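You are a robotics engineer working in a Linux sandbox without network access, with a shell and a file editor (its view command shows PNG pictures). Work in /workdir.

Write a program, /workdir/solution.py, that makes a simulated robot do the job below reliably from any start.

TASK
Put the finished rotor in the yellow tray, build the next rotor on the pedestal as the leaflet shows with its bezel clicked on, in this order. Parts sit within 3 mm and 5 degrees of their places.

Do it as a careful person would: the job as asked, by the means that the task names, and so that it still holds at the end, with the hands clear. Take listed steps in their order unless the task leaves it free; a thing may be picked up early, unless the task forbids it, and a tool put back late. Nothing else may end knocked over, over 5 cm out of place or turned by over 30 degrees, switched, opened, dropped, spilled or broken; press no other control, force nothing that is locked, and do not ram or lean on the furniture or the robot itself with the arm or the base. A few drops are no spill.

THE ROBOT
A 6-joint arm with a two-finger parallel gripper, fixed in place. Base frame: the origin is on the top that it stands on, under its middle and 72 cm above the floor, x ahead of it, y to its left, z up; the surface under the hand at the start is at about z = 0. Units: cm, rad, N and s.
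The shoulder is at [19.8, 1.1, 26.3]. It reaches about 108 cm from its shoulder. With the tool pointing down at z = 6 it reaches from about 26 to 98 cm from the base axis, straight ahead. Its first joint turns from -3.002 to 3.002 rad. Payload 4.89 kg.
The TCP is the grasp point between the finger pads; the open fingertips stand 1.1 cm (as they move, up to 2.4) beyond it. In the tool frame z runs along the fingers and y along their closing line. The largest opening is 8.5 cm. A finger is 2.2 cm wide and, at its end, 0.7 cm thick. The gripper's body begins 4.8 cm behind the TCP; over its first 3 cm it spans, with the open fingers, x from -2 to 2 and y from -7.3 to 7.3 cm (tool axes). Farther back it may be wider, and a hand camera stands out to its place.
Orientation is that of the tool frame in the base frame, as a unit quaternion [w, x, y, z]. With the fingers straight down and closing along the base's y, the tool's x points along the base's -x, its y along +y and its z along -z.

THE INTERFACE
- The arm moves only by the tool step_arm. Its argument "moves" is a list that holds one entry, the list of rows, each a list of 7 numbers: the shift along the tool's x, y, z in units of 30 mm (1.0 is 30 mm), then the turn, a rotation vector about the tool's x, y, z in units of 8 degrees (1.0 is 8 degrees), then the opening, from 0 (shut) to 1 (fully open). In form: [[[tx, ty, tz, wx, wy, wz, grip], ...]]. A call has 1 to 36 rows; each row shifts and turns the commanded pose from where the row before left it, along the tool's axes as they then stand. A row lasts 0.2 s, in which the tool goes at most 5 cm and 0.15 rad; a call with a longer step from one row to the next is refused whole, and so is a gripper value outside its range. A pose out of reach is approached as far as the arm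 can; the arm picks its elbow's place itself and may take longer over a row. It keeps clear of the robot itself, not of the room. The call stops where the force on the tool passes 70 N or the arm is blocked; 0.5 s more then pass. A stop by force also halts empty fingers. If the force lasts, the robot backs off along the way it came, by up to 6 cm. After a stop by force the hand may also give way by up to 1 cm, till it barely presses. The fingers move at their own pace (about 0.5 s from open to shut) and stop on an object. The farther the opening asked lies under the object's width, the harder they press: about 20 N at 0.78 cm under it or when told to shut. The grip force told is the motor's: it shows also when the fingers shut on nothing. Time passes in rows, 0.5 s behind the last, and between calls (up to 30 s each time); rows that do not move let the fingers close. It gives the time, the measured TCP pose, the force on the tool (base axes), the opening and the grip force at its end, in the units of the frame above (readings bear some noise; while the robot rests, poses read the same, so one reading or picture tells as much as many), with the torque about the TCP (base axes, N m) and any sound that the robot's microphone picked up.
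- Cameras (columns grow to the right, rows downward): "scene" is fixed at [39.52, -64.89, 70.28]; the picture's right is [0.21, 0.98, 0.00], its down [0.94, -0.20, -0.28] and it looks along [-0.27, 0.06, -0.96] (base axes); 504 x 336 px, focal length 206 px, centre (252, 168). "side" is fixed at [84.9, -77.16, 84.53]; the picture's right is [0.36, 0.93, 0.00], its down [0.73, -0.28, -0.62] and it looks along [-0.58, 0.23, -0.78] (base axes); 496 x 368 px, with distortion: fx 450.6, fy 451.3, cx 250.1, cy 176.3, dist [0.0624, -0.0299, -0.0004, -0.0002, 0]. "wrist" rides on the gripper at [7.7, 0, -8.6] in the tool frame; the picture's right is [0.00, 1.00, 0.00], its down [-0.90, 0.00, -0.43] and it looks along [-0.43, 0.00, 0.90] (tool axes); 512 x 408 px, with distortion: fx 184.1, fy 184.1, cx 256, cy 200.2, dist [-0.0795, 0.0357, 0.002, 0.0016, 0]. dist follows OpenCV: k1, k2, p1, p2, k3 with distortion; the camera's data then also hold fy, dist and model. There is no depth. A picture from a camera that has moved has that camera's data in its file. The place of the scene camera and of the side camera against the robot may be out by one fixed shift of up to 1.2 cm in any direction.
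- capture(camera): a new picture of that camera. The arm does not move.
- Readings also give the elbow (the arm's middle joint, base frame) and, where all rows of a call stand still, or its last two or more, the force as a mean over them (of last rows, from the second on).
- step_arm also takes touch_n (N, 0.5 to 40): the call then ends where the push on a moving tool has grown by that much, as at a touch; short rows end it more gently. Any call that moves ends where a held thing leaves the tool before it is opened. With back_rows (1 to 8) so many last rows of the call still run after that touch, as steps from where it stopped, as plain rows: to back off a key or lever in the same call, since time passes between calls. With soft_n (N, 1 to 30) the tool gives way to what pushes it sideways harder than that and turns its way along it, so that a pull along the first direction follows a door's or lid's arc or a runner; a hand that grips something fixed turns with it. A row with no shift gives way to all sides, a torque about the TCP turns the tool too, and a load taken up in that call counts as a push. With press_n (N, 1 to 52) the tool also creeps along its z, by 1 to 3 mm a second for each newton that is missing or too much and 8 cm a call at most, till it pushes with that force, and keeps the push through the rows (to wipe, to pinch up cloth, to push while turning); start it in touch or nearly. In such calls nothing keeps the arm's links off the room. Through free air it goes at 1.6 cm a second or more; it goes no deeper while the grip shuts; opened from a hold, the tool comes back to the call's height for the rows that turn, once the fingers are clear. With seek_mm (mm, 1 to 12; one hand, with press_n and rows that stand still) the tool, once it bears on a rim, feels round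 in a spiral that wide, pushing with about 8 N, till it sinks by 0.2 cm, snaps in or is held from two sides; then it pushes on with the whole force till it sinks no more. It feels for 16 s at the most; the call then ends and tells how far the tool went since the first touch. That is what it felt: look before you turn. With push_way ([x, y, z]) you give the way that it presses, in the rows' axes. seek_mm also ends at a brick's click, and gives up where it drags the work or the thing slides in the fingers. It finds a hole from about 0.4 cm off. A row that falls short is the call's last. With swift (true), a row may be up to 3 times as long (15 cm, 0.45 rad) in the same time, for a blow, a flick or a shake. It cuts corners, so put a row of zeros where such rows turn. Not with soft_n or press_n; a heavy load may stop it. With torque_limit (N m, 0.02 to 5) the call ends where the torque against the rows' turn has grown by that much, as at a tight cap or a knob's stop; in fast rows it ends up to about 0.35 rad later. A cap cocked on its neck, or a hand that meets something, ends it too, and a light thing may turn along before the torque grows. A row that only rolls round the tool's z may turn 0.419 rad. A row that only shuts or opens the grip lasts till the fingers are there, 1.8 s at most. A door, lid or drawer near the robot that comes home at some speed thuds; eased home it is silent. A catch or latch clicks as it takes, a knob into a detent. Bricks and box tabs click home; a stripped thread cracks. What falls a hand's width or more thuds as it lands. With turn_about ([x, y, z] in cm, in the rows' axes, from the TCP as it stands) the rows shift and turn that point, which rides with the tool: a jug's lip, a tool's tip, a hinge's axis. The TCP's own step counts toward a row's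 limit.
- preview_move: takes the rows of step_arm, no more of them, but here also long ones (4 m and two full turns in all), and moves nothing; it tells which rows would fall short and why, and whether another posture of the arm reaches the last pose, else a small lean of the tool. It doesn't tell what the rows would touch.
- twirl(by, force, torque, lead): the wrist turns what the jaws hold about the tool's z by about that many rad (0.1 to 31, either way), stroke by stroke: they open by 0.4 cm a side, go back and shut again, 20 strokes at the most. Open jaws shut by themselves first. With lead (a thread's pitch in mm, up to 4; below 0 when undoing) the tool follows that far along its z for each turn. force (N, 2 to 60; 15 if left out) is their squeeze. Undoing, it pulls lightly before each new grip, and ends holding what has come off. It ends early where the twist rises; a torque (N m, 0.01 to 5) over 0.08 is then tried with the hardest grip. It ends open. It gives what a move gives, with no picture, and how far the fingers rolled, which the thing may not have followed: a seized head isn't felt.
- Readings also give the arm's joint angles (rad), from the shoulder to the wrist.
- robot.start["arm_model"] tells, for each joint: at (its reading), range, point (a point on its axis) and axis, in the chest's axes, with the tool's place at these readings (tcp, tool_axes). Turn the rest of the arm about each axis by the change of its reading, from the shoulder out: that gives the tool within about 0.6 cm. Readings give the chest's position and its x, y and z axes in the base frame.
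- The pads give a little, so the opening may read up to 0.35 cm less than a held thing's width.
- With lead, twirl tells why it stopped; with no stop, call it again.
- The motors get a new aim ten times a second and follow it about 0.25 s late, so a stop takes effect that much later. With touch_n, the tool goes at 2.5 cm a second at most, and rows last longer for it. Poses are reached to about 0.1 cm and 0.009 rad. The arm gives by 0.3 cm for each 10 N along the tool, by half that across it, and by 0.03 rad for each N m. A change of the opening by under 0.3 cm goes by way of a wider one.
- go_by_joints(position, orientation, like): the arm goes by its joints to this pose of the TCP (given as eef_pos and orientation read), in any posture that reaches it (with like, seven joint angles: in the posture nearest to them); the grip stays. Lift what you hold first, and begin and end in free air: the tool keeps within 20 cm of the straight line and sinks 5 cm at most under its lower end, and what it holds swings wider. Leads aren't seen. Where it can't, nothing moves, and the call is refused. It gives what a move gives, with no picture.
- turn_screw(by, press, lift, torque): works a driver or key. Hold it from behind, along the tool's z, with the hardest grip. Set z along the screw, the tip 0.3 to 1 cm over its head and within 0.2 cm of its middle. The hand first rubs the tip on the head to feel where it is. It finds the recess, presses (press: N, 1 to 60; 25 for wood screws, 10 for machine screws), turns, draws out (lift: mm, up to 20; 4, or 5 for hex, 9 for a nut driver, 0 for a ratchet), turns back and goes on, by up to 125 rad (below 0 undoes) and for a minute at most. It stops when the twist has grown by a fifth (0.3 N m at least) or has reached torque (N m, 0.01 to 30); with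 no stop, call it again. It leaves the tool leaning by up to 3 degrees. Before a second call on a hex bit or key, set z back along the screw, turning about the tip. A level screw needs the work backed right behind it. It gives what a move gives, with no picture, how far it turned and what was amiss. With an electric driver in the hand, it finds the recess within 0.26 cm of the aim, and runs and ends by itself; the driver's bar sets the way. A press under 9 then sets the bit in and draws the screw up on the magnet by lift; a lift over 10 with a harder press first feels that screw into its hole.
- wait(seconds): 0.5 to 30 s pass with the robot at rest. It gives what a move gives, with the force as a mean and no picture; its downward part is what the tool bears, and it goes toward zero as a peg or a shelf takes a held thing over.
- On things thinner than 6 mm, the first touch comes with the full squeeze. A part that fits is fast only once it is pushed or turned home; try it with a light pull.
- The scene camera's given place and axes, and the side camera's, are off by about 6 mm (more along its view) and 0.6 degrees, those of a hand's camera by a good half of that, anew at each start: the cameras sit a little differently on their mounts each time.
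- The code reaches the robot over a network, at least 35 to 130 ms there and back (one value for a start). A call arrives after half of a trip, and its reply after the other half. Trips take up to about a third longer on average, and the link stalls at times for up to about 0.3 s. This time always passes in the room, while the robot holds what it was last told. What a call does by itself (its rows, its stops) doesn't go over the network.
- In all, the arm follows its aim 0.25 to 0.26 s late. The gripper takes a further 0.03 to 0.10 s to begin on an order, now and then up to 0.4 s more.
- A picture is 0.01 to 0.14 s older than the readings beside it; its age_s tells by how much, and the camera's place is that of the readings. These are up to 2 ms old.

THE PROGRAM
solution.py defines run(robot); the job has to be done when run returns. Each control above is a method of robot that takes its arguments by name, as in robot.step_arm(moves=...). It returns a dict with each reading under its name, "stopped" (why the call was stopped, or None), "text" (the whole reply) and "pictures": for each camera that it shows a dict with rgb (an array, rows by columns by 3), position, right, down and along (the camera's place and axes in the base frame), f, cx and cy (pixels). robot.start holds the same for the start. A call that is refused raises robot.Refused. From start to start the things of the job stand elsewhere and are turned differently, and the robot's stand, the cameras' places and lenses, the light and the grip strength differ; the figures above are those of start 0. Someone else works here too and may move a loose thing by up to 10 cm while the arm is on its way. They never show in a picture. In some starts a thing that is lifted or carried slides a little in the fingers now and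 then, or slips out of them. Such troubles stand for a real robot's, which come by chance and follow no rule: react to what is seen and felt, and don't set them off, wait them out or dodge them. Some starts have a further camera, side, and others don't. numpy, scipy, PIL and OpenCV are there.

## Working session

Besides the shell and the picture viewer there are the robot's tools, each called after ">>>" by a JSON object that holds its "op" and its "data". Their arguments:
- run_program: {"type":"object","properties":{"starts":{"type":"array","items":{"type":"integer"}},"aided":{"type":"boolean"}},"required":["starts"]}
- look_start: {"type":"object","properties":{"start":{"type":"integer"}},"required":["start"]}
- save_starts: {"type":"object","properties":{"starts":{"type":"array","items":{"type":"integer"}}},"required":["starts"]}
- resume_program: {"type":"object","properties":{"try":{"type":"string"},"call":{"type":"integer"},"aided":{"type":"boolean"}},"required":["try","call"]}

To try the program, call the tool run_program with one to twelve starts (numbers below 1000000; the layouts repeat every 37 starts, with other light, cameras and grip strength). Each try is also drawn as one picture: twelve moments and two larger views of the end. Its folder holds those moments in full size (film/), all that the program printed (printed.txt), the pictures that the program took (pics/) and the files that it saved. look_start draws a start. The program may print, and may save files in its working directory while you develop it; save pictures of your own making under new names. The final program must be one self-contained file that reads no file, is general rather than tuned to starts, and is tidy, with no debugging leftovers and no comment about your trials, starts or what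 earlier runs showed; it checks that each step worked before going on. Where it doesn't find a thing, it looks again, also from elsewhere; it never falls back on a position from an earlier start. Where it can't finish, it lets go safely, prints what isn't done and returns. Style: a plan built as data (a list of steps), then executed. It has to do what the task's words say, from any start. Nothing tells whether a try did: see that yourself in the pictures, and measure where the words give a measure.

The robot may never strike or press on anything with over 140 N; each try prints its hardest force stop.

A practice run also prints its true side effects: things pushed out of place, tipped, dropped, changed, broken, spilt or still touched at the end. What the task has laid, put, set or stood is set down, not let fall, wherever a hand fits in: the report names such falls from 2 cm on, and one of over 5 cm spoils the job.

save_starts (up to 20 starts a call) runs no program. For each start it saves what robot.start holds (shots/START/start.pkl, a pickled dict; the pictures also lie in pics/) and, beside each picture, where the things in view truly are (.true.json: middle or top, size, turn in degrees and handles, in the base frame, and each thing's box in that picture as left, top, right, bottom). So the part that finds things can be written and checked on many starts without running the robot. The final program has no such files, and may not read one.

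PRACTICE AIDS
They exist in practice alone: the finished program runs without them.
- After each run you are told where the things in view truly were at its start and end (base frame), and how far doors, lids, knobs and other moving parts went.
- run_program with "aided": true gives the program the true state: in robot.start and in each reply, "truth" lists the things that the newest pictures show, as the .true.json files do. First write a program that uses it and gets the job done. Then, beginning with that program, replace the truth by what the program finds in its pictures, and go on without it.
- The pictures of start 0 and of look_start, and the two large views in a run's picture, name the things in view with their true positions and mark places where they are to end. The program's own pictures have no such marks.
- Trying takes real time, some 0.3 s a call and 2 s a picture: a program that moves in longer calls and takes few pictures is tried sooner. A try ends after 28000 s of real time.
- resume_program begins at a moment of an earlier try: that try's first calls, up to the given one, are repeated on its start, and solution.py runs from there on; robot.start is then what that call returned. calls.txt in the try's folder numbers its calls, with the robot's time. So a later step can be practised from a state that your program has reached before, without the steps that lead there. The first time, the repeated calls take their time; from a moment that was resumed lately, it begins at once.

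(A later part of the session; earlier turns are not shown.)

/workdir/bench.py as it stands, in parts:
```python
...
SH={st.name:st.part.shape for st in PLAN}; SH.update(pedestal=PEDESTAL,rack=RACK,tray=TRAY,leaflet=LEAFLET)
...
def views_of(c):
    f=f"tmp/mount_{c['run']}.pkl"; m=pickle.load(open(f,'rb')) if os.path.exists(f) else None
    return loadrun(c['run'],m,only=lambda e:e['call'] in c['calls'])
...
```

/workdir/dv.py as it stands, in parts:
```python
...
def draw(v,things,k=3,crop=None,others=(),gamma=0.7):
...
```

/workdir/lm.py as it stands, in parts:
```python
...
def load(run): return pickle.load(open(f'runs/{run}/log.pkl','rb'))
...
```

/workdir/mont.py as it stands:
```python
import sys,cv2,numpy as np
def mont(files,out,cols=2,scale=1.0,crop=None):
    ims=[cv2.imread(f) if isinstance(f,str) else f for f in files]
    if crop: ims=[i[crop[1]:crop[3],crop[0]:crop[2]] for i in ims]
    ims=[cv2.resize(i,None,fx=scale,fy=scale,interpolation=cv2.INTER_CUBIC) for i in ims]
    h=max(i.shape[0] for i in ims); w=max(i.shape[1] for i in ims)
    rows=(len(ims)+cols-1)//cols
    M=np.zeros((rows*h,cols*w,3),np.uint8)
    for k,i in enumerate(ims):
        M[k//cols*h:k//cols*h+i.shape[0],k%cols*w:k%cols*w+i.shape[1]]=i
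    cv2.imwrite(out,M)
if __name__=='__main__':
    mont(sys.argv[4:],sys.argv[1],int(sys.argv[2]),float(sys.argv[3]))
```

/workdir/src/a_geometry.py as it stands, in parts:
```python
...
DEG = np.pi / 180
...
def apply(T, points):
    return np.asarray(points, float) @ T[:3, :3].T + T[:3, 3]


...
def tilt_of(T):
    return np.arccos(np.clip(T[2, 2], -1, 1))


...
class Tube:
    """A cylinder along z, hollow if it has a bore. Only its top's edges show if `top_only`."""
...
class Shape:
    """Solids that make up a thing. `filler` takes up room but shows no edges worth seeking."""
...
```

```bash
cd /workdir && cat bench.py t23.py t24.py dv.py summ.py t16.py; ls runs | tail -30; ls runs/025* | head -40
```

```text
# index of close-up groups in runs
exec(open('dv.py').read())
SH={st.name:st.part.shape for st in PLAN}; SH.update(pedestal=PEDESTAL,rack=RACK,tray=TRAY,leaflet=LEAFLET)
def tool_of(e):
    w,*xyz=e['orientation']; return pose(e['eef_pos'],Rotation.from_quat([*xyz,w]).as_matrix())
def index(run):
    log=pickle.load(open(f'runs/{run}/log.pkl','rb')); out=[]; i=0
    while i<len(log)-3:
        g=log[i:i+4]
        if all(e['tag'].startswith('find ') and e['tag']==g[0]['tag'] for e in g):
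            S=[tool_of(e)@CAMERA@turn(x=12*DEG) for e in g]; A=[np.eye(3)-np.outer(s[:3,2],s[:3,2]) for s in S]
            p=np.linalg.lstsq(np.vstack(A),np.concatenate([a@s[:3,3] for a,s in zip(A,S)]),rcond=None)[0]
            if max(norm(a@(p-s[:3,3])) for a,s in zip(A,S))<0.7 and p[2]>0.8:
                tt={(t['name'],tuple(t['centre'])):t for e in g for t in e['truth'] or [] if 'centre' in t}
                near=[t for t in tt.values() if norm(t['centre'][:2]-p[:2])<(2.6 if 'stud' in t['name'] or 'hub' in t['name'] else 5) and t['centre'][2]<6]
                out.append(dict(run=run,calls=[e['call'] for e in g],p=p,name=g[0]['tag'][5:],near=near,things=g[0]['things'])); i+=4; continue
        i+=1
    return out
def views_of(c):
    f=f"tmp/mount_{c['run']}.pkl"; m=pickle.load(open(f,'rb')) if os.path.exists(f) else None
    return loadrun(c['run'],m,only=lambda e:e['call'] in c['calls'])
def others_of(c): return [Thing(SH[n],T) for n,T in c['things'].items() if n!=c['name']]
if __name__=='__main__':
    C=[c for d in sorted(glob.glob('runs/02[4-9]_*')+glob.glob('runs/0[3-9]?_*')) if os.path.exists(d+'/dev.txt') for c in index(d[5:])]
    pickle.dump(C,open('tmp/groups.pkl','wb'))
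    from collections import Counter
    print(Counter((c['name'].split()[-1],tuple((t['name'].split()[-1],t['tilt']>20) for t in c['near'])) for c in C))
exec(open('bench.py').read().split("if __name__")[0])
C=pickle.load(open('tmp/groups.pkl','rb')); C=[c for c in C if c['name'].split()[-1] in('stud','hub')]
C=[c for k,c in enumerate(C) if k%2==int(sys.argv[1])]; R=[]
for c in C:
    V=views_of(c); sh=SH[c['name']]; DEBUG.clear(); t=time.time()
    r=recognise(sh,V,c['p']*(1,1,0),1+0.5*sh.size,others_of(c)); t=time.time()-t; cands=[]
    for bonus,T,vs,oth in DEBUG:
        F=[]
        for v in vs:
            P,n=v.outline(sh,T,1.0,oth)
            u=v.project(apply(T,P)); val=sample(v.directions(),u[None])[0] if len(P) else np.zeros((0,4)); x,y=n.T
            F.append(dict(P=P,u=u-v.project(apply(T,sh.centre)),n=n,a=val[:,0]*(x*x-y*y)+val[:,1]*2*x*y,seen=val[:,2],e=val[:,3]))
        tr=[t for t in c['near'] if c['name'].split()[-1] in t['name']]
        err=min([norm(apply(T,sh.centre)-t['centre'])+abs(tilt_of(T)/DEG-t['tilt'])/50 for t in tr],default=9)
        cands.append(dict(bonus=bonus,T=T,s=score(sh,vs,T,oth),F=F,err=err))
    R.append(dict(c=c,cands=cands,t=t))
pickle.dump(R,open(f'tmp/rec{sys.argv[1]}.pkl','wb'))
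import pickle,numpy as np
R=pickle.load(open('tmp/rec0.pkl','rb'))+pickle.load(open('tmp/rec1.pkl','rb'))
def bydir(c,k=4):
    n=np.vstack([f['n'] for f in c['F']]); a=np.concatenate([f['a'] for f in c['F']]); s=np.concatenate([f['seen'] for f in c['F']])
    out=[]
    for f in c['F']:
        b=(np.arctan2(f['u'][:,1],f['u'][:,0])/2/np.pi*k%k).astype(int)
        out.append([f['a'][b==i].sum()/(f['seen'][b==i].sum()+2) for i in range(k)])
    return np.array(out)
def bypart(c):
    P=np.vstack([f['P'] for f in c['F']]); a=np.concatenate([f['a'] for f in c['F']]); s=np.concatenate([f['seen'] for f in c['F']])
    b=np.digitize(P[:,2],P[:,2].max()*np.array([0.45,0.85]))
    return np.array([a[b==i].sum()/(s[b==i].sum()+10) for i in range(3)])
feats={'s':lambda c:c['s'],'s+b':lambda c:c['s']+c['bonus'],
 'sqrt6':lambda c:np.mean(np.sqrt(np.maximum(bydir(c,6),0)))**2,
 'sqrt4':lambda c:np.mean(np.sqrt(np.maximum(bydir(c,4),0)))**2,
 'lowhalf6':lambda c:np.sort(bydir(c,6),1)[:,:3].mean(),
 'minpart':lambda c:bypart(c).min(),
 'view2':lambda c:np.sort([f['a'].sum()/(f['seen'].sum()+10) for f in c['F']])[:2].mean()}
np.set_printoptions(precision=2,suppress=True,linewidth=200)
print('time',np.mean([r['t'] for r in R]))
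for nm,fn in feats.items():
    up=[];tip=[];neg=[]
    for r in R:
        good=[fn(c) for c in r['cands'] if c['err']<0.35]; bad=[fn(c) for c in r['cands'] if c['err']>1.0]
        tr=[t for t in r['c']['near'] if r['c']['name'].split()[-1] in t['name']]
        if tr: (tip if tr[0]['tilt']>20 else up).append(max(good,default=-1))
        neg.append(max(bad,default=0))
    print(nm,'up',np.sort(up)[:5],'tip',np.array(tip),'neg',np.sort(neg)[::-1][:8])
import glob, pickle, json, sys, time, os
src=''.join(open(f).read() for f in sorted(glob.glob('/workdir/src/[a-h]_*.py')))
exec(compile(src,'SRC','exec'))
from mont import mont
np.set_printoptions(suppress=True,linewidth=180,precision=3)
def loadrun(run, mount=None, only=None):
    d=glob.glob(f'runs/{run}')[0]; log=pickle.load(open(d+'/log.pkl','rb'))
    files=[f for f in sorted(glob.glob(d+'/pics/*.png'),key=lambda f:int(os.path.basename(f).split('_')[0])) if not os.path.basename(f).startswith('000')]
    files=files[-len(log):]
    own=mount is None; mount=np.zeros(6) if mount is None else mount; V=[]
    for e,f in zip(log,files):
        if only and not only(e): continue
        pic=dict(e['pic'],rgb=cv2.imread(f)[:,:,::-1]); w,*xyz=e['orientation']
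        T=pose(e['eef_pos'],Rotation.from_quat([*xyz,w]).as_matrix())
        v=View(pic,T@CAMERA,log[-1].get('mount',mount) if own else mount,[Thing(hand_shape(e['opening']),T)]) if e['cam']=='wrist' else View(pic,pose(pic['position'],np.transpose([pic[k] for k in ('right','down','along')])))
        v.tag=e['tag']; v.truth=e['truth']; v.tool=T; v.file=f; v.call=e.get('call'); v.e=e; V.append(v)
    return V
def truths(V):
    TT={}
    for v in V:
        for t in v.truth or []:
            if 'centre' in t: TT[(t['name'],round(t['centre'][0]/3),round(t['centre'][1]/3))]=t
    return lambda n:[t for t in TT.values() if n in t['name']]
def draw(v,things,k=3,crop=None,others=(),gamma=0.7):
    im=cv2.resize(v.rgb[:,:,::-1],None,fx=k,fy=k,interpolation=cv2.INTER_CUBIC); im=(255*(im/255.)**gamma).astype(np.uint8)
    for shape,T in things:
        P,n=v.outline(shape,T,2.0,[*v.hand,*others])
        for u in v.project(apply(T,P)):
            u=(u+0.5)*k-0.5
            if abs(u).max()<5000: cv2.circle(im,(int(round(u[0])),int(round(u[1]))),1 if k>2 else 0,(0,0,255),-1)
    if crop:
        shape,T=things[0]; c=(v.project(apply(T,shape.centre))*k).astype(int); h=int(crop*k)
        im=cv2.getRectSubPix(im,(2*h,2*h),(float(c[0]),float(c[1])))
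    return im
def bgr(v): return v.rgb[:,:,::-1].copy()
def known_things(g,B,V):
    lf=min(g('leaflet'),key=lambda t:norm(t['centre'][:2]-apply(B,(31,2,0))[:2])); L=shift(*lf['centre'][:2])@turn(z=(lf['yaw']+90)*DEG)@shift(-9.5)
    tr=[t for v in V for t in v.truth if 'tray' in t['name']][0]; tr=shift(*tr.get('top',tr.get('centre'))[:2])@turn(z=tr['yaw']*DEG)
    known=dict(ped=Thing(PEDESTAL,B),rotor=Thing(ROTOR,B@SLEEVE_SEAT),leaf=Thing(LEAFLET,L),rack=Thing(RACK,B@shift(14,15)),tray=Thing(TRAY,tr))
    for n,sh in (('sleeve',SLEEVE),('carrier',CARRIER),('bezel',BEZEL)): t=g(n)[0]; known[n]=Thing(sh,shift(*t['centre'][:2])@turn(z=(t['yaw']+90*(n=='carrier'))*DEG))
    return known
import sys,glob,re
for run in sys.argv[1:]:
  for d in sorted(glob.glob('runs/'+run),key=lambda d:int(d.split('start')[1])):
    L=open(d+'/dev.txt').read().split('\n'); o=[]
    for l in L:
        if 'TROUBLE' in l or 'Error' in l or 'left the tool' in l or 'on pedestal' in l: o.append(re.sub(r'\s+',' ',l)[:70])
        m=re.search(r'(\[\d+\]).*inserted.* (\d+)$',l)
        if m and int(m[2]): o.append(f'{m[1]} retry{m[2]}')
    print(d[5:],'recs',sum(' rec ' in l for l in L),'|',' ; '.join(o))
exec(open('dv.py').read())
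from tab import truth
class Fake(Cell):
    def __init__(s):
        s.things={}; s.arm=namedtuple('A','opening load')(0,None)
def layout(s):
    TT=truth(s); g=lambda n:[t for t in TT if n in t['name']]
    rot=g('rotor')[0]; B=shift(*rot['centre'][:2])@turn(z=(rot['yaw']+90)*DEG)
    c=Fake(); L=B@shift(22,2)
    if g('leaflet'):
        lf=min(g('leaflet'),key=lambda t:norm(t['centre'][:2]-apply(B,(31,2,0))[:2]))
        if norm(lf['centre'][:2]-apply(B,(31,2,0))[:2])<15: L=shift(*lf['centre'][:2])@turn(z=(lf['yaw']+90)*DEG)@shift(-9.5)
    c.room=[ROBOT_BASE,Thing(BACKDROP,L),Thing(NEXT_STATION,B)]
    c.things={'pedestal':Thing(PEDESTAL,B),'finished rotor':Thing(ROTOR,B@SLEEVE_SEAT),'leaflet':Thing(LEAFLET,L),'rack':Thing(RACK,B@shift(14,15))}
    if g('tray'): tr=g('tray')[0]; c.things['tray']=Thing(TRAY,shift(*tr['centre'][:2])@turn(z=tr['yaw']*DEG))
    else: c.things['tray']=Thing(TRAY,B@shift(-4,17))
    for n,sh in (('sleeve',SLEEVE),('carrier',CARRIER),('bezel',BEZEL),('hub',HUB),('stud',STUD)):
        for i,t in enumerate(g(n)):
            nm=n if n!='stud' else ('first','second','third')[i]+' stud'
            c.things[nm]=Thing(sh,shift(*t['centre'])@turn(z=(t['yaw']+90*(n=='carrier'))*DEG)@turn(y=t['tilt']*DEG)@shift(*-sh.centre))
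    return c
if __name__=='__main__':
  for s in map(int,sys.argv[1:]):
    c=layout(s); out=[]
    for st in PLAN:
        seat=c.things[st.onto].T@st.seat if st.onto in c.things else None
        if st.name in c.things and seat is not None:
            t=time.time()
            try:
                g=plan_grasp(c,st.name,st.part,seat)
                out.append(f"{st.name[:3]} c{g.cost:.1f} p{tilt_of(g.pick@g.grip@DOWN)/DEG:.0f}/{tilt_of(g.seat@g.grip@DOWN)/DEG:.0f} s{g.short} t{time.time()-t:.0f}")
            except Trouble: out.append(f"{st.name[:3]} FAIL t{time.time()-t:.0f}")
        if seat is not None: c.things[st.name]=Thing(st.part.shape,seat)
    print(s,' | '.join(out),flush=True)
019_start12
020_start0
021_start29
021_start7
022_start0
022_start11
022_start12
022_start18
022_start20
022_start26
022_start32
022_start34
022_start4
022_start8
023_start0
023_start12
023_start5
023_start9
024_start0
024_start12
024_start5
024_start9
025_start18
025_start24
025_start29
025_start34
025_start5
025_start7
025_start8
025_start9
runs/025_start18:
calls.txt
dev.txt
film
film.png
log.pkl
pics
printed.txt
solution.py

runs/025_start24:
calls.txt
dev.txt
film
film.png
log.pkl
pics
printed.txt
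solution.py

runs/025_start29:
calls.txt
dev.txt
film
film.png
log.pkl
pics
printed.txt
solution.py

runs/025_start34:
calls.txt
dev.txt
film
film.png
log.pkl
pics
printed.txt
solution.py
```

```bash
cd /workdir && python3 summ.py '024*' '025*'; python3 - <<'E'
import pickle,numpy as np
np.set_printoptions(precision=2,suppress=True,linewidth=200)
R=pickle.load(open('tmp/rec0.pkl','rb'))+pickle.load(open('tmp/rec1.pkl','rb'))
for r in R:
    c=r['c']; tr=[t for t in c['near'] if c['name'].split()[-1] in t['name']]
    good=[k for k in r['cands'] if k['err']<0.35]
    if tr and not good: print(c['run'],c['calls'][0],c['name'],c['p'],[(t['name'],t['centre'],t['tilt']) for t in tr],[n for n in c['things'] if 'stud' in n or 'hub' in n],[(round(k['s'],2),round(k['err'],2)) for k in r['cands']])
E
```

```text
024_start0 recs 8 | [374] ! step_arm stopped in row 7: the held thing left the tool; the c ; [374] insert TROUBLE it is not in the hand
024_start5 recs 28 | [311] check_seat TROUBLE it is not seen in its seat ; [318] measure_load TROUBLE it is not in the hand
024_start9 recs 11 | [317] check_seat TROUBLE it is not seen in its seat ; [325] ! step_arm stopped in row 3: the held thing left the tool; the c ; [326] measure_load TROUBLE it is not in the hand
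024_start12 recs 10 | [333] check_seat TROUBLE it is not seen in its seat ; [484] insert TROUBLE it does not go in ; [591] insert TROUBLE it does not go in
025_start5 recs 8 | [177] ! step_arm stopped in row 10: the held thing left the tool; the  ; [177] insert TROUBLE it is not in the hand ; [189] on pedestal carrier True
025_start7 recs 28 | 
025_start8 recs 9 | 
025_start9 recs 15 | [229] ! step_arm stopped in row 8: the held thing left the tool; the c ; [229] insert TROUBLE it is not in the hand
025_start18 recs 16 | 
025_start24 recs 15 | 
025_start29 recs 9 | [302] on pedestal hub False
025_start34 recs 85 | [38] ! step_arm stopped in row 3: the held thing left the tool; the co ; [57] on pedestal finished rotor False ; [202] find TROUBLE the finished rotor is not in sight ; [211] on pedestal finished rotor False ; [220] find TROUBLE the finished rotor is not in sight ; [229] on pedestal finished rotor False ; [238] find TROUBLE the finished rotor is not in sight ; [247] on pedestal finished rotor False ; [256] find TROUBLE the finished rotor is not in sight ; [265] on pedestal finished rotor False ; [274] find TROUBLE the finished rotor is not in sight
024_start5 364 first stud [ 63.28 -34.53   1.5 ] [('drive stud', [63.0, -33.3, 1.5], 0)] ['hub', 'second stud', 'third stud'] [(np.float64(0.08), np.float64(1.24)), (np.float64(0.11), np.float64(4.74)), (np.float64(0.07), np.float64(2.78)), (np.float64(0.11), np.float64(3.38)), (np.float64(0.16), np.float64(1.61)), (np.float64(0.13), np.float64(4.29)), (np.float64(0.1), np.float64(2.32)), (np.float64(0.13), np.float64(4.63)), (np.float64(0.12), np.float64(2.2))]
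025_start24 246 first stud [ 62.69 -38.77   1.47] [('drive stud', [62.7, -37.5, 1.5], 0)] ['hub', 'second stud', 'third stud'] [(np.float64(0.13), np.float64(4.66)), (np.float64(0.14), np.float64(3.34)), (np.float64(0.12), np.float64(2.67)), (np.float64(0.11), np.float64(2.16)), (np.float64(0.17), np.float64(4.58)), (np.float64(0.11), np.float64(4.81))]
025_start24 262 first stud [ 71.86 -43.9    1.57] [('drive stud', [72.6, -42.3, 1.5], 0)] ['hub', 'second stud', 'third stud'] [(np.float64(0.09), np.float64(1.2)), (np.float64(0.15), np.float64(3.38)), (np.float64(0.11), np.float64(4.89)), (np.float64(0.19), np.float64(4.05)), (np.float64(0.11), np.float64(2.1)), (np.float64(0.2), np.float64(1.65)), (np.float64(0.11), np.float64(4.21)), (np.float64(0.14), np.float64(4.34)), (np.float64(0.14), np.float64(3.44))]
025_start7 134 third stud [79.06 35.18  1.51] [('drive stud', [77.3, 35.5, 1.5], 0)] ['hub', 'first stud', 'second stud'] [(np.float64(0.09), np.float64(1.19)), (np.float64(0.15), np.float64(4.86)), (np.float64(0.12), np.float64(2.73)), (np.float64(0.11), np.float64(3.48)), (np.float64(0.15), np.float64(4.64)), (np.float64(0.15), np.float64(1.7)), (np.float64(0.17), np.float64(4.33)), (np.float64(0.14), np.float64(3.81)), (np.float64(0.09), np.float64(4.27)), (np.float64(0.15), np.float64(2.35))]
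025_start18 177 third stud [ 35.71 -91.34   1.52] [('drive stud', [35.8, -93.0, 1.5], 0)] ['hub', 'first stud', 'second stud'] [(np.float64(0.05), np.float64(1.69)), (np.float64(0.08), np.float64(4.98)), (np.float64(0.08), np.float64(3.44)), (np.float64(0.09), np.float64(2.78)), (np.float64(0.09), np.float64(4.98)), (np.float64(0.05), np.float64(1.5)), (np.float64(0.05), np.float64(2.21)), (np.float64(0.06), np.float64(2.73))]
025_start9 275 second stud [ 83.47 -35.     1.52] [('drive stud', [82.7, -33.8, 1.5], 0)] ['hub', 'third stud', 'first stud'] [(np.float64(0.06), np.float64(1.21)), (np.float64(0.11), np.float64(3.52)), (np.float64(0.12), np.float64(4.99)), (np.float64(0.08), np.float64(2.79)), (np.float64(0.15), np.float64(4.36)), (np.float64(0.17), np.float64(4.2)), (np.float64(0.16), np.float64(4.1)), (np.float64(0.17), np.float64(1.83)), (np.float64(0.14), np.float64(2.25))]
```

```bash
cd /workdir && sed -n 1,60p runs/025_start34/dev.txt | cut -c1-170; grep -n -B8 -A6 "on pedestal hub" runs/025_start29/dev.txt | cut -c1-200; grep -A12 "^ *29[0-9] " runs/025_start29/calls.txt | head -20 | cut -c1-200
```

```text
[25] station at [ 58.99 -26.8    9.5 ] err [-0.01 -0.   -0.  ] tilt 0.0/0 dyaw -0.0 mount [ 0.04  0.23 -0.31  0.39  0.94 -0.23] rack [14.03 15.02] leaf [20.86  7.39] tray
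[25] plan finished rotor cost 0.0 tilt 0/0 short 0 t 2 inhand [0.   0.   3.86]
[28]   there finished rotor [0.37 0.37] at [ 58.99 -26.8    9.5 ] err [-0.01 -0.   -0.  ] tilt 0.0/0 dyaw -0.0
[38]    ! step_arm stopped in row 3: the held thing left the tool; the commanded pose is    [58.98, -26.71, 17.82] [0.2, 0.7, 0.4] 0.01
[43]    ! step_arm stopped in row 16: the force on the tool passed its limit at 74 N (the   [58.53, -27.14, 16.01] [-0.4, 0.8, 4.7] 0.0
[44]    ! step_arm stopped in row 6: the force on the tool passed its limit at 73 N (the    [58.56, -27.11, 16.01] [-1.2, 0.7, 5.3] 0.0
[45]    ! step_arm stopped in row 9: the force on the tool passed its limit at 76 N (the    [58.95, -27.45, 16.01] [-0.8, 1.1, 6.3] 0.0
[46]    ! step_arm stopped in row 6: the force on the tool passed its limit at 79 N (the    [59.27, -26.96, 16.04] [-1.7, 2.7, 8.8] 0.0
[47]    ! step_arm stopped in row 6: the force on the tool passed its limit at 79 N (the    [58.7, -27.88, 15.94] [-0.7, -0.8, 6.8] 0.0
[50]    ! step_arm stopped in row 9: the force on the tool passed its limit at 76 N (the    [60.49, -27.65, 15.53] [-3.8, 0.8, 11.3] 0.0
[51]    ! step_arm stopped in row 4: the force on the tool passed its limit at 70 N (the    [60.55, -28.34, 15.48] [0.4, 2.3, 8.8] 0.0
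[57]     rec 0.00 t 50 False
[57] on pedestal finished rotor False
[74]     rec 0.19 t 28 at [ 55.53 -37.88   3.15] err [ -1.07 -12.78  -6.55] tilt 1.4/10 dyaw 55.4
[82]     rec 0.19 t 26 at [ 55.52 -37.84   3.25] err [ -1.08 -12.74  -6.45] tilt 3.3/10 dyaw -20.9
[90]     rec 0.08 t 36 at [ 56.25 -21.66   6.35] err [-0.35  3.44 -3.35] tilt 119.8/10 dyaw -49.2
[98]     rec 0.08 t 27 at [ 72.37 -31.72   6.59] err [15.77 -6.62 -3.11] tilt 100.1/10 dyaw 23.8
[130]     rec 0.19 t 30 at [ 38.73 -37.95   3.57] err [-17.87 -12.85  -6.13] tilt 177.9/10 dyaw 36.1
[138]     rec 0.17 t 24 at [ 55.48 -38.05   3.9 ] err [ -1.12 -12.95  -5.8 ] tilt 0.0/10 dyaw 59.1
[138]     rec 0.07 t 26 at [ 55.65 -21.52   7.79] err [-0.95  3.58 -1.91] tilt 119.3/10 dyaw 52.1
[146]     rec 0.12 t 22 at [ 92.27 -51.98   8.43] err [ 35.67 -26.88  -1.27] tilt 78.8/10 dyaw 49.2
[170]     rec 0.20 t 23 at [ 38.53 -38.31   3.88] err [-18.07 -13.21  -5.82] tilt 162.3/10 dyaw -56.0
[170]     rec 0.17 t 24 at [ 55.17 -37.6    4.35] err [ -1.43 -12.5   -5.35] tilt 179.7/10 dyaw -46.4
[170]     rec 0.12 t 23 at [ 92.27 -51.98   8.43] err [ 35.67 -26.88  -1.27] tilt 78.8/10 dyaw 49.2
[178]     rec 0.09 t 26 at [ 72.94 -31.73   6.32] err [16.34 -6.63 -3.38] tilt 100.3/10 dyaw 23.5
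[202]     rec 0.20 t 23 at [ 38.55 -38.3    3.86] err [-18.05 -13.2   -5.84] tilt 162.2/10 dyaw -28.2
[202]     rec 0.17 t 24 at [ 55.48 -38.05   3.9 ] err [ -1.12 -12.95  -5.8 ] tilt 0.0/10 dyaw 59.1
[202]     rec 0.09 t 21 at [ 92.88 -53.14   7.12] err [ 36.28 -28.04  -2.58] tilt 78.5/10 dyaw 49.4
[202]     rec 0.07 t 25 at [ 55.65 -21.52   7.79] err [-0.95  3.58 -1.91] tilt 119.3/10 dyaw 52.1
[202] find TROUBLE the finished rotor is not in sight
[211]     rec 0.00 t 42 False
[211] on pedestal finished rotor False
[220]     rec 0.20 t 26 at [ 55.54 -37.87   3.16] err [ 15.04 -25.07  -0.74] tilt 1.6/156 dyaw -6.7
[220]     rec 0.19 t 25 at [ 55.52 -37.84   3.25] err [ 15.02 -25.04  -0.65] tilt 3.3/156 dyaw 41.1
[220]     rec 0.05 t 25 at [ 61.91 -14.97   3.9 ] err [21.41 -2.17  0.  ] tilt 0.0/156 dyaw 18.3
[220]     rec 0.08 t 27 at [ 72.37 -31.72   6.59] err [ 31.87 -18.92   2.69] tilt 100.1/156 dyaw -34.2
[220]     rec 0.19 t 23 at [ 38.73 -37.95   3.57] err [ -1.77 -25.15  -0.33] tilt 177.9/156 dyaw -21.9
[220]     rec 0.17 t 24 at [ 55.48 -38.05   3.9 ] err [ 14.98 -25.25   0.  ] tilt 0.0/156 dyaw 1.1
[220]     rec 0.07 t 24 at [ 55.65 -21.52   7.79] err [15.15 -8.72  3.89] tilt 119.3/156 dyaw -5.9
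[220]     rec 0.12 t 22 at [ 92.27 -51.98   8.43] err [ 51.77 -39.18   4.53] tilt 78.8/156 dyaw -8.8
[220]     rec 0.20 t 23 at [ 38.53 -38.31   3.88] err [ -1.97 -25.51  -0.02] tilt 162.3/156 dyaw 6.0
[220]     rec 0.17 t 24 at [ 55.17 -37.6    4.35] err [ 14.67 -24.8    0.45] tilt 179.7/156 dyaw 15.6
[220]     rec 0.12 t 20 at [ 92.27 -51.98   8.43] err [ 51.77 -39.18   4.53] tilt 78.8/156 dyaw -8.8
[220]     rec 0.09 t 24 at [ 72.94 -31.73   6.32] err [ 32.44 -18.93   2.42] tilt 100.3/156 dyaw -34.5
[220]     rec 0.20 t 21 at [ 38.55 -38.3    3.86] err [ -1.95 -25.5   -0.04] tilt 162.2/156 dyaw 33.8
[220]     rec 0.17 t 23 at [ 55.48 -38.05   3.9 ] err [ 14.98 -25.25   0.  ] tilt 0.0/156 dyaw 1.1
[220]     rec 0.09 t 20 at [ 92.88 -53.14   7.12] err [ 52.38 -40.34   3.22] tilt 78.5/156 dyaw -8.6
[220]     rec 0.07 t 23 at [ 55.65 -21.52   7.79] err [15.15 -8.72  3.89] tilt 119.3/156 dyaw -5.9
[220] find TROUBLE the finished rotor is not in sight
[229]     rec 0.00 t 40 False
[229] on pedestal finished rotor False
[238]     rec 0.20 t 25 at [ 55.54 -37.87   3.16] err [ 15.04 -25.07  -0.74] tilt 1.6/156 dyaw -6.7
[238]     rec 0.19 t 25 at [ 55.52 -37.84   3.25] err [ 15.02 -25.04  -0.65] tilt 3.3/156 dyaw 41.1
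[238]     rec 0.05 t 26 at [ 61.91 -14.97   3.9 ] err [21.41 -2.17  0.  ] tilt 0.0/156 dyaw 18.3
[238]     rec 0.08 t 32 at [ 72.37 -31.72   6.59] err [ 31.87 -18.92   2.69] tilt 100.1/156 dyaw -34.2
[238]     rec 0.19 t 28 at [ 38.73 -37.95   3.57] err [ -1.77 -25.15  -0.33] tilt 177.9/156 dyaw -21.9
[238]     rec 0.17 t 27 at [ 55.48 -38.05   3.9 ] err [ 14.98 -25.25   0.  ] tilt 0.0/156 dyaw 1.1
[238]     rec 0.07 t 26 at [ 55.65 -21.52   7.79] err [15.15 -8.72  3.89] tilt 119.3/156 dyaw -5.9
[238]     rec 0.12 t 21 at [ 92.27 -51.98   8.43] err [ 51.77 -39.18   4.53] tilt 78.8/156 dyaw -8.8
[238]     rec 0.20 t 22 at [ 38.53 -38.31   3.88] err [ -1.97 -25.51  -0.02] tilt 162.3/156 dyaw 6.0
46-[262] SEAT second stud 0.52 off [ 0.01 -0.01  0.1 ] tilt 0.0 yaw -0.0 at [ 18.51 -47.41   9.17] err [ 0.01 -0.01  0.07] tilt 0.0/0 dyaw 0.0
47-[262] plan third stud cost 2.2 tilt 0/0 short 0.8 t 2 inhand [0.   0.   3.31]
48-[265]   there third stud [0.24 0.24] at [ 34.13 -75.2    1.5 ] err [ 0.03 -0.    0.  ] tilt 0.0/0 dyaw 0.0
49-[272]   load C 0.00 o1.41 at [ 17.32 -52.24  13.39] err [-1.18 -4.84  4.29] tilt 0.2/0 dyaw 0.0 inhand [0.03 0.   3.36]
50-[279]   inserted [-0.03  0.03  1.88] [-0.1   0.    0.89] 0
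51-[289] SEAT third stud 0.54 off [ 0.05 -0.02  0.12] tilt 0.0 yaw -0.0 at [ 17.14 -52.2    9.19] err [ 0.04 -0.    0.09] tilt 0.0/0 dyaw 0.0
52-[289] plan hub cost 0.7 tilt 0/0 short 0 t 0 inhand [0.   0.   2.56]
53-[302]     rec 0.00 t 21 False
54:[302] on pedestal hub False
55-[319]     rec 0.46 t 0 at [ 12.75 -45.82   2.15] err [ 0.05 -0.02 -0.05] tilt 0.0/0 dyaw 0.0
56-[319] find hub at [ 12.75 -45.82   2.15] err [ 0.05 -0.02 -0.05] tilt 0.0/0 dyaw 0.0
57-[319] plan hub cost 0.7 tilt 0/0 short 0 t 0 inhand [0.   0.   2.56]
58-[322]   there hub [0.32 0.32] at [ 12.75 -45.82   2.15] err [ 0.05 -0.02 -0.05] tilt 0.0/0 dyaw 0.0
59-[334]   load C 0.00 o3.31 at [ 19.26 -50.14  16.14] err [ 6.56 -4.34 13.94] tilt 0.2/0 dyaw 0.0 inhand [-0.05  0.    2.57]
60-[346]    ! step_arm stopped in row 5: the force on the tool changed by as much as was aske   [19.19, -50.16, 15.5] [0.2, 0.3, -1.2] 3.31
290 500.5 s step_arm
291 501.6 s step_arm
292 503.0 s step_arm
293 504.0 s step_arm
294 505.2 s step_arm
295 506.7 s step_arm
296 506.8 s capture
297 510.0 s step_arm
298 510.1 s capture
299 513.9 s step_arm
300 514.0 s capture
301 517.6 s step_arm
302 517.6 s capture
303 533.0 s step_arm
304 534.5 s step_arm
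305 534.6 s capture
306 538.4 s step_arm
307 538.5 s capture
308 541.7 s step_arm
309 541.8 s capture
```

```bash
cd /workdir && grep -h "  there" runs/02[45]_*/dev.txt | sed -E 's/.*there ([a-z ]+) \[([^]]*)\].*tilt ([0-9.]+).*/\1 \2 \3/' | awk '{print $(NF-2), $(NF-1), $NF, $1}' | sort -n | head -14; for s in 5 7 9 24; do echo == $s; tail -n 22 runs/025_start$s/dev.txt | cut -c1-150; done
```

```text
-0. 0.04 0.0 carrier
0. 0.13 0.0 second
0.01 0.04 0.0 hub
0.01 0.09 0.0 hub
0.15 0.15 90.6 third
0.18 0.18 0.0 first
0.2 0.2 0.0 tray
0.22 0.07 0.0 first
0.22 0.14 3.2 first
0.22 0.26 0.0 tray
0.23 0.23 0.0 first
0.23 0.23 0.0 tray
0.23 0.32 0.0 tray
0.24 0.01 0.0 third
== 5
[111]     rec 0.44 t 0 at [ 57.59 -34.78   2.15] err [-0.01  0.02 -0.05] tilt 0.0/0 dyaw 0.0
[111] find hub at [ 57.59 -34.78   2.15] err [-0.01  0.02 -0.05] tilt 0.0/0 dyaw 0.0
[120]     rec 0.39 t 0 at [ 52.94 -14.17   1.5 ] err [ 0.04 -0.07  0.  ] tilt 0.0/0 dyaw 0.0
[120] find first stud at [ 52.94 -14.17   1.5 ] err [ 0.04 -0.07  0.  ] tilt 0.0/0 dyaw 0.0
[129]     rec 0.36 t 0 at [ 63.01 -33.28   1.5 ] err [0.01 0.02 0.  ] tilt 0.0/0 dyaw 0.0
[129] find second stud at [ 63.01 -33.28   1.5 ] err [0.01 0.02 0.  ] tilt 0.0/0 dyaw 0.0
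[138]     rec 0.37 t 0 at [ 43.91 -43.37   1.5 ] err [ 0.01 -0.07  0.  ] tilt 0.0/0 dyaw 0.0
[138] find third stud at [ 43.91 -43.37   1.5 ] err [ 0.01 -0.07  0.  ] tilt 0.0/0 dyaw 0.0
[138] plan sleeve cost 0.0 tilt 0/0 short 0 t 0 inhand [0.   4.8  2.49]
[141]   there sleeve [0.34 0.34] at [52.12 -5.47  2.1 ] err [0.02 0.03 0.  ] tilt 0.0/0 dyaw 0.0
[149]   load C 0.21 o0.39 at [ 53.91 -26.85  11.49] err [ 0.01 -0.05 -0.01] tilt 0.2/0 dyaw 0.0 inhand [-0.05  4.8   2.48]
[153]    ! step_arm stopped in row 7: the force on the tool changed by as much as was aske   [50.67, -30.15, 10.42] [-0.6, -0.9, -1.3] 0.39
[154]    ! step_arm stopped in row 4: the force on the tool changed by as much as was aske   [50.64, -30.18, 10.2] [-1.0, -0.6, -0.4] 0.39
[154]   inserted [0.05 0.01 0.84] [ 0.06 -0.02  0.02] 0
[164] SEAT sleeve 0.56 off [-0.02  0.03  0.05] tilt 0.0 yaw -0.0 at [ 54.04 -26.77   7.75] err [0.04 0.03 0.05] tilt 0.0/0 dyaw 0.0
[164] plan carrier cost 0.0 tilt 0/0 short 0 t 1 inhand [0.   0.   3.42]
[167]   there carrier [0.43 0.43] at [ 34.67 -35.93   2.41] err [-0.03 -0.03  0.01] tilt 0.0/0 dyaw -0.4
[177]    ! step_arm stopped in row 10: the held thing left the tool; the commanded pose is thud  [52.92, -27.67, 19.89] [-0.6, 0.0, 0.2] 0.01
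[177] insert TROUBLE it is not in the hand
[189]     rec 0.37 t 29 at [ 53.82 -26.77   8.24] err [12.12  7.33  5.84] tilt 178.7/0 dyaw 47.4
[189] on pedestal carrier True
[190] end 355.3 pics 68 real 404
== 7
[288]   load C 0.25 o0.41 at [60.7  29.79 11.65] err [-0.1  -0.01  0.05] tilt 0.2/0 dyaw 0.0 inhand [0.04 4.8  2.33]
[292]    ! step_arm stopped in row 8: the force on the tool changed by as much as was aske   [61.96, 25.17, 10.19] [-0.3, 0.0, -0.3] 0.41
[293]    ! step_arm stopped in row 3: the force on the tool changed by as much as was aske   [61.96, 25.17, 10.19] [0.2, 0.1, 0.4] 0.41
[293]   inserted [-0.01 -0.03  0.88] [ 0.02 -0.05  0.16] 0
[303] SEAT sleeve 0.52 off [ 0.05  0.02 -0.01] tilt 0.0 yaw 26.2 at [60.71 29.83  7.69] err [ 0.01  0.03 -0.01] tilt 0.0/0 dyaw 0.0
[303] plan carrier cost 0.0 tilt 0/0 short 0 t 0 inhand [0.   0.   3.42]
[306]   there carrier [0.43 0.43] at [58.86 15.1   2.41] err [-0.04 -0.    0.01] tilt 0.0/0 dyaw -0.1
[314]   load C 0.32 o2.99 at [60.79 29.84 15.26] err [-0.01 -0.06  0.06] tilt 0.1/0 dyaw 0.8 inhand [ 0.   -0.    3.42]
[319]    ! step_arm stopped in row 26: the force on the tool changed by as much as was ask   [60.66, 29.9, 12.2] [1.2, -0.8, -0.3] 2.99
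[319]   inserted [0.02 0.03 3.64] [-0.    0.05  0.07] 0
[329] SEAT carrier 0.61 off [-0.03  0.07 -0.03] tilt 0.0 yaw 119.3 at [60.69 29.92  8.68] err [-0.01  0.02 -0.02] tilt 0.0/0 dyaw 0.2
[329] plan first stud cost 2.2 tilt 0/0 short 0.8 t 2 inhand [0.   0.   3.31]
[332]   there first stud [0.25 0.25] at [53.82 39.23  1.5 ] err [ 0.02 -0.07  0.  ] tilt 0.0/0 dyaw 0.0
[340]   load C 0.00 o1.4 at [61.55 32.66 13.74] err [-0.15 -5.84 12.54] tilt 0.0/116 dyaw 0.0 inhand [-0.02  0.    3.29]
[343]   inserted [0.03 0.01 1.8 ] [0.05 0.02 0.78] 0
[353] SEAT first stud 0.47 off [0.04 0.   0.08] tilt 0.0 yaw 0.1 at [61.45 32.68  9.15] err [-0.05 -0.02  0.05] tilt 0.0/0 dyaw 0.0
[353] plan second stud cost 2.1 tilt 10/10 short 0.8 t 2 inhand [-0.46  0.    3.3 ]
[356]   there second stud [0.25 0.25] at [77.27 35.5   1.5 ] err [-0.03 -0.    0.  ] tilt 0.0/0 dyaw 0.0
[362]   load C 0.00 o1.39 at [57.88 29.06 13.72] err [-3.62 -3.64  4.62] tilt 0.3/0 dyaw 0.0 inhand [-0.46  0.    3.33]
[366]   inserted [-0.01 -0.01  1.81] [-0.01  0.03  0.85] 0
[376] SEAT second stud 0.51 off [ 0.04 -0.03  0.14] tilt 0.0 yaw -0.0 at [57.89 29.22  9.2 ] err [-0.01  0.02  0.1 ] tilt 0.0/0 dyaw 0.0
[377] end 720.6 pics 144 real 787
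== 9
[181]    ! step_arm stopped in row 27: the force on the tool changed by as much as was ask   [53.94, -26.74, 12.16] [0.0, -0.4, -1.3] 3.0
[181]   inserted [0.03 0.02 3.73] [-0.06  0.04  0.01] 0
[191] SEAT carrier 0.61 off [-0.04 -0.04 -0.03] tilt 0.0 yaw 120.0 at [ 53.96 -26.74   8.68] err [-0.04  0.06 -0.02] tilt 0.0/0 dyaw 0.2
[191] plan first stud cost 2.2 tilt 0/0 short 0.8 t 4 inhand [0.   0.   3.31]
[194]   there first stud [0.28 0.28] at [ 46.93 -34.88   1.5 ] err [0.03 0.02 0.  ] tilt 0.0/0 dyaw 0.0
[201]   load C 0.00 o1.35 at [ 56.56 -25.34  13.72] err [ 9.66  9.56 12.22] tilt 0.2/0 dyaw 0.0 inhand [0.   0.   3.39]
[207]   inserted [-0.03  0.03  1.81] [-0.02  0.01  0.91] 0
[217] SEAT first stud 0.53 off [0.05 0.01 0.05] tilt 0.0 yaw 0.0 at [ 56.43 -25.26   9.11] err [0.03 0.04 0.01] tilt 0.0/0 dyaw 0.0
[217] plan second stud cost 2.4 tilt 10/10 short 0.8 t 1 inhand [-0.46  0.    3.3 ]
[220]   there second stud [0.24 0.24] at [ 87.53 -47.03   1.5 ] err [ 0.03 -0.03  0.  ] tilt 0.0/0 dyaw 0.0
[229]    ! step_arm stopped in row 8: the held thing left the tool; the commanded pose is    [82.05, -45.04, 13.5] [-0.8, 0.3, -0.2] 0.04
[229] insert TROUBLE it is not in the hand
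[249]     rec 0.28 t 2 at [ 91.14 -49.02   0.46] err [ 0.04 -0.32 -0.24] tilt 95.9/90 dyaw 0.0
[257]     rec 0.30 t 2 at [ 83.62 -61.46   0.34] err [ -7.48 -12.76  -0.36] tilt 83.1/90 dyaw 0.0
[265]     rec 0.16 t 4 at [ 75.43 -31.08   2.65] err [-7.27  2.72  1.15] tilt 141.9/0 dyaw 0.0
[273]     rec 0.00 t 4 False
[281]     rec 0.00 t 5 False
[289]     rec 0.14 t 2 at [ 75.1  -30.76   2.63] err [-7.6   3.04  1.13] tilt 138.7/0 dyaw 0.0
[297]     rec 0.10 t 3 at [ 69.52 -33.21   2.29] err [-13.18   0.59   0.79] tilt 45.7/0 dyaw 0.0
[305]     rec 0.13 t 3 at [ 65.31 -33.23   3.53] err [ 8.91 -7.93 -5.57] tilt 42.3/0 dyaw 0.0
[305] find second stud at [ 83.62 -61.46   0.34] err [ -7.48 -12.76  -0.36] tilt 83.1/90 dyaw 0.0
[306] end 548.9 pics 109 real 583
== 24
[165]    ! step_arm stopped in row 8: the force on the tool changed by as much as was aske   [76.36, -22.6, 10.32] [0.1, -0.4, 0.9] 0.39
[165]   inserted [0.02 0.04 0.85] [ 0.01  0.01 -0.02] 0
[175] SEAT sleeve 0.59 off [-0.03 -0.02  0.04] tilt 0.0 yaw 19.4 at [ 73.97 -26.76   7.74] err [-0.03  0.04  0.04] tilt 0.0/0 dyaw 0.0
[175] plan carrier cost 0.0 tilt 0/0 short 0 t 1 inhand [0.   0.   3.42]
[178]   there carrier [0.46 0.46] at [ 49.49 -39.69   2.41] err [-0.01  0.01  0.01] tilt 0.0/0 dyaw 0.4
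[185]   load C 0.33 o3.01 at [ 73.75 -26.74  15.31] err [-0.05  0.06  0.01] tilt 0.4/0 dyaw -0.2 inhand [ 0.02 -0.    3.43]
[193]    ! step_arm stopped in row 25: the force on the tool changed by as much as was ask   [74.02, -26.68, 12.29] [-0.4, -1.5, -1.9] 3.01
[194]    ! step_arm stopped in row 3: the force on the tool changed by as much as was aske   [74.04, -26.71, 12.14] [-0.1, -0.8, 1.3] 3.01
[194]   inserted [-0.02  0.01  3.67] [0.03 0.1  0.  ] 0
[204] SEAT carrier 0.61 off [-0.11  0.03 -0.03] tilt 0.0 yaw 119.9 at [ 74.02 -26.69   8.68] err [ 0.02  0.01 -0.02] tilt 0.0/0 dyaw -0.2
[204] plan first stud cost 2.2 tilt 0/0 short 0.8 t 3 inhand [0.   0.   3.31]
[207]   there first stud [0.27 0.27] at [ 58.46 -31.91   1.5 ] err [-0.04 -0.01  0.  ] tilt 0.0/0 dyaw 0.0
[236]     rec 0.25 t 2 at [ 59.49 -30.83   0.65] err [-0.01 -0.03 -0.05] tilt 91.8/90 dyaw 0.0
[244]     rec 0.25 t 2 at [ 59.5  -30.83   0.62] err [ 0.   -0.03 -0.08] tilt 92.2/90 dyaw 0.0
[252]     rec 0.00 t 2 False
[260]     rec 0.12 t 2 at [ 73.42 -35.79   2.19] err [0.82 6.51 0.69] tilt 35.7/0 dyaw 0.0
[268]     rec 0.00 t 2 False
[276]     rec 0.15 t 4 at [ 69.53 -32.09   3.29] err [6.83 5.41 1.79] tilt 35.1/0 dyaw 0.0
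[284]     rec 0.07 t 4 at [ 60.73 -43.47   1.5 ] err [-1.97 -5.97  0.  ] tilt 0.0/0 dyaw 0.0
[292]     rec 0.07 t 5 at [ 47.2  -38.21   3.55] err [-12.3   -7.41   2.85] tilt 4.7/90 dyaw 0.0
[292] find first stud at [ 59.5  -30.83   0.62] err [ 0.   -0.03 -0.08] tilt 92.2/90 dyaw 0.0
[293] end 519.5 pics 105 real 562
```

```bash
cd /workdir && head -c 1500 runs/025_start24/printed.txt; sed -n 205,222p runs/025_start24/calls.txt; python3 - <<'E'
exec(open('dv.py').read())
log=pickle.load(open('runs/025_start24/log.pkl','rb'))
for e in log:
    if 200<e['call']<225: print(e['call'],e['tag'],e['eef_pos'],e['opening'],[(t['name'],t['centre'],t['tilt']) for t in e['truth'] if 'stud' in t['name']])
E
```

```text
first stud: it is not in the hand
first stud: the hand cannot get at it
first stud: the hand cannot get at it
first stud: the hand cannot get at it
first stud: the hand cannot get at it
first stud: the hand cannot get at it
Stopped: the first stud could not be put in place. Not done: first stud, second stud, third stud, hub, bezel.
[293] end 519.5 pics 105 real 562
205 352.8 s step_arm
206 357.5 s step_arm
207 357.6 s capture
208 360.2 s step_arm
209 361.0 s step_arm
210 361.8 s step_arm
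211 362.6 s step_arm
212 363.4 s step_arm
213 364.2 s step_arm
214 365.2 s step_arm
215 366.4 s step_arm
216 367.7 s step_arm
217 368.7 s step_arm
218 370.1 s step_arm
219 371.1 s step_arm
220 372.1 s step_arm
221 376.5 s step_arm
222 376.6 s capture
202 inspect carrier [76.74, -27.78, 16.92] 0.0 [('drive stud', [72.6, -42.3, 1.5], 0), ('drive stud', [62.7, -37.5, 1.5], 0), ('drive stud', [58.5, -31.9, 1.5], 0)]
204 inspect carrier [74.54, -25.29, 17.34] 0.0 [('drive stud', [72.6, -42.3, 1.5], 0), ('drive stud', [62.7, -37.5, 1.5], 0), ('drive stud', [58.5, -31.9, 1.5], 0)]
207 still_there first stud [58.52, -31.94, 9.4] 2.48 [('drive stud', [72.6, -42.3, 1.5], 0), ('drive stud', [62.7, -37.5, 1.5], 0), ('drive stud', [58.5, -31.9, 1.5], 0)]
222 find first stud [60.83, -28.75, 18.32] 0.02 [('drive stud', [72.6, -42.3, 1.5], 0), ('drive stud', [62.7, -37.5, 1.5], 0), ('drive stud', [59.5, -30.8, 0.7], 90)]
224 find first stud [59.28, -34.0, 18.42] 0.02 [('drive stud', [72.6, -42.3, 1.5], 0), ('drive stud', [62.7, -37.5, 1.5], 0), ('drive stud', [59.5, -30.8, 0.7], 90)]
```

```bash
cd /workdir && sed -e "s/if c\['name'\].split()\[-1\] in('stud','hub')/if c['name'].split()[-1] not in('stud','hub')/; s#tmp/rec{#tmp/big{#" t23.py > t25.py && (OMP_NUM_THREADS=1 python3 t25.py 0 & OMP_NUM_THREADS=1 python3 t25.py 1; wait); cat > t26.py <<'E'
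import pickle,numpy as np,sys
np.set_printoptions(precision=2,suppress=True,linewidth=200)
def secs(c,k=6):
    out=[]
    for f in c['F']:
        b=(np.arctan2(f['u'][:,1],f['u'][:,0])/2/np.pi*k%k).astype(int)
        out+=[(f['a'][b==i].sum(),f['seen'][b==i].sum()) for i in range(k)]
    return np.array(out).T
def f1(c):
    a,s=secs(c); return np.mean(np.sqrt(np.maximum(a,0)/(s+2)))**2
def f2(c,p=3,k=6):
    a,s=secs(c); w=s/(s+k); return ((w*np.sqrt(np.maximum(a,0)/(s+1e-6))).sum()/(w.sum()+p))**2
def f3(c):
    a,s=secs(c); return np.sort(a/(s+2))[:14].mean()
def f4(c):
    a,s=secs(c); return np.exp(np.mean(np.log(np.maximum(a,0)/(s+2)+0.03)))-0.03
feats={'s':lambda c:c['s'],'f1':f1,'f2':f2,'f2b':lambda c:f2(c,1,4),'f3':f3,'f4':f4}
for kind in 'rec','big':
  R=pickle.load(open(f'tmp/{kind}0.pkl','rb'))+pickle.load(open(f'tmp/{kind}1.pkl','rb'))
  print('time',np.mean([r['t'] for r in R]),max(r['t'] for r in R),len(R))
  for nm,fn in feats.items():
    up=[];tip=[];neg=[]
    for r in R:
        good=[fn(c) for c in r['cands'] if c['err']<0.35]; bad=[fn(c) for c in r['cands'] if c['err']>1.0]
        tr=[t for t in r['c']['near'] if r['c']['name'].split()[-1] in t['name']]
        if tr and (good or tr[0]['tilt']>20): (tip if tr[0]['tilt']>20 else up).append(max(good,default=-1))
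        if not good: neg.append(max(bad,default=0))
    print(nm,'up',np.sort(up)[:5],'tip',np.array(tip),'neg',np.sort(neg)[::-1][:8])
E
python3 t26.py
```

```text
time 1.9715632991256 5.024925231933594 107
s up [0.31 0.33 0.33 0.33 0.33] tip [0.22 0.24 0.39 0.27 0.18 0.22] neg [0.32 0.29 0.25 0.21 0.2  0.2  0.2  0.19]
f1 up [0.26 0.29 0.29 0.31 0.31] tip [0.18 0.21 0.41 0.24 0.14 0.17] neg [0.17 0.15 0.13 0.09 0.09 0.09 0.09 0.07]
f2 up [0.24 0.24 0.25 0.25 0.26] tip [0.15 0.17 0.33 0.19 0.13 0.14] neg [0.14 0.14 0.13 0.1  0.09 0.09 0.09 0.08]
f2b up [0.29 0.31 0.31 0.31 0.32] tip [0.18 0.21 0.4  0.24 0.17 0.17] neg [0.19 0.17 0.17 0.15 0.13 0.12 0.12 0.11]
f3 up [0.16 0.19 0.21 0.22 0.22] tip [0.11 0.13 0.33 0.14 0.09 0.11] neg [0.08 0.08 0.04 0.03 0.02 0.02 0.01 0.01]
f4 up [0.21 0.25 0.26 0.28 0.28] tip [0.16 0.18 0.4  0.21 0.13 0.16] neg [0.14 0.13 0.11 0.08 0.08 0.08 0.08 0.07]
time 7.80299652454465 41.31699848175049 43
s up [0.42 0.42 0.44 0.45 0.46] tip [] neg [0.2  0.2  0.19 0.18 0.06 0.05 0.05 0.05]
f1 up [0.45 0.46 0.48 0.5  0.5 ] tip [] neg [0.21 0.2  0.2  0.17 0.05 0.04 0.03 0.03]
f2 up [0.36 0.36 0.38 0.4  0.4 ] tip [] neg [0.16 0.16 0.16 0.14 0.04 0.03 0.02 0.02]
f2b up [0.42 0.42 0.44 0.47 0.47] tip [] neg [0.19 0.18 0.18 0.16 0.05 0.04 0.03 0.03]
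f3 up [0.39 0.39 0.39 0.4  0.4 ] tip [] neg [ 0.17  0.15  0.14  0.12  0.    0.    0.   -0.  ]
f4 up [0.45 0.45 0.47 0.49 0.49] tip [] neg [0.2  0.19 0.19 0.16 0.05 0.04 0.03 0.03]
```

```bash
cd /workdir && cat > t27.py <<'E'
exec(open('bench.py').read().split("if __name__")[0])
exec(open('t26.py').read().split('for kind')[0])
R=pickle.load(open('tmp/rec0.pkl','rb'))+pickle.load(open('tmp/rec1.pkl','rb'))
L=[]
for r in R:
    good=[c for c in r['cands'] if c['err']<0.35]
    tr=[t for t in r['c']['near'] if r['c']['name'].split()[-1] in t['name']]
    if not good and r['cands']: c=max(r['cands'],key=f3); L.append((f3(c),r['c'],c))
L.sort(key=lambda x:-x[0]); L=L[:3]
for r in R:
    good=[c for c in r['cands'] if c['err']<0.35]
    if good and max(map(f3,good))<0.13: c=max(good,key=f3); L.append((f3(c),r['c'],c))
rows=[]
for m,g,c in L:
    print(round(m,2),g['run'],g['calls'][0],g['name'],apply(c['T'],SH[g['name']].centre),tilt_of(c['T'])/DEG,c['err'])
    V=views_of(g); rows.append(np.hstack([draw(v,[(SH[g['name']],c['T'])],k=3,crop=35) for v in V]+[draw(v,[(Shape([Tube(0.01,1.5,1.51)]),c['T'])],k=3,crop=35) for v in V[:2]]))
cv2.imwrite('tmp/a.png',np.vstack(rows))
E
python3 t27.py
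```

```text
0.08 025_start9 251 second stud [ 83.68 -58.56   0.68] 90.0 9
0.08 025_start7 238 third stud [65.7   5.    3.42] 74.7372584282379 9
0.04 025_start7 150 third stud [59.84  1.26  2.24] 119.35161372695894 9
0.11 025_start18 137 third stud [ 29.71 -85.28   0.86] 90.22316777011717 0.26308549227319755
0.13 025_start24 230 first stud [ 59.49 -30.84   0.64] 92.05593241240267 0.10963334513737195
0.09 025_start7 142 third stud [61.71 38.52  1.25] 116.56880099033609 0.07082846913932528
0.11 025_start9 243 second stud [ 90.92 -48.99   0.68] 90.0 0.3433457805274315
```

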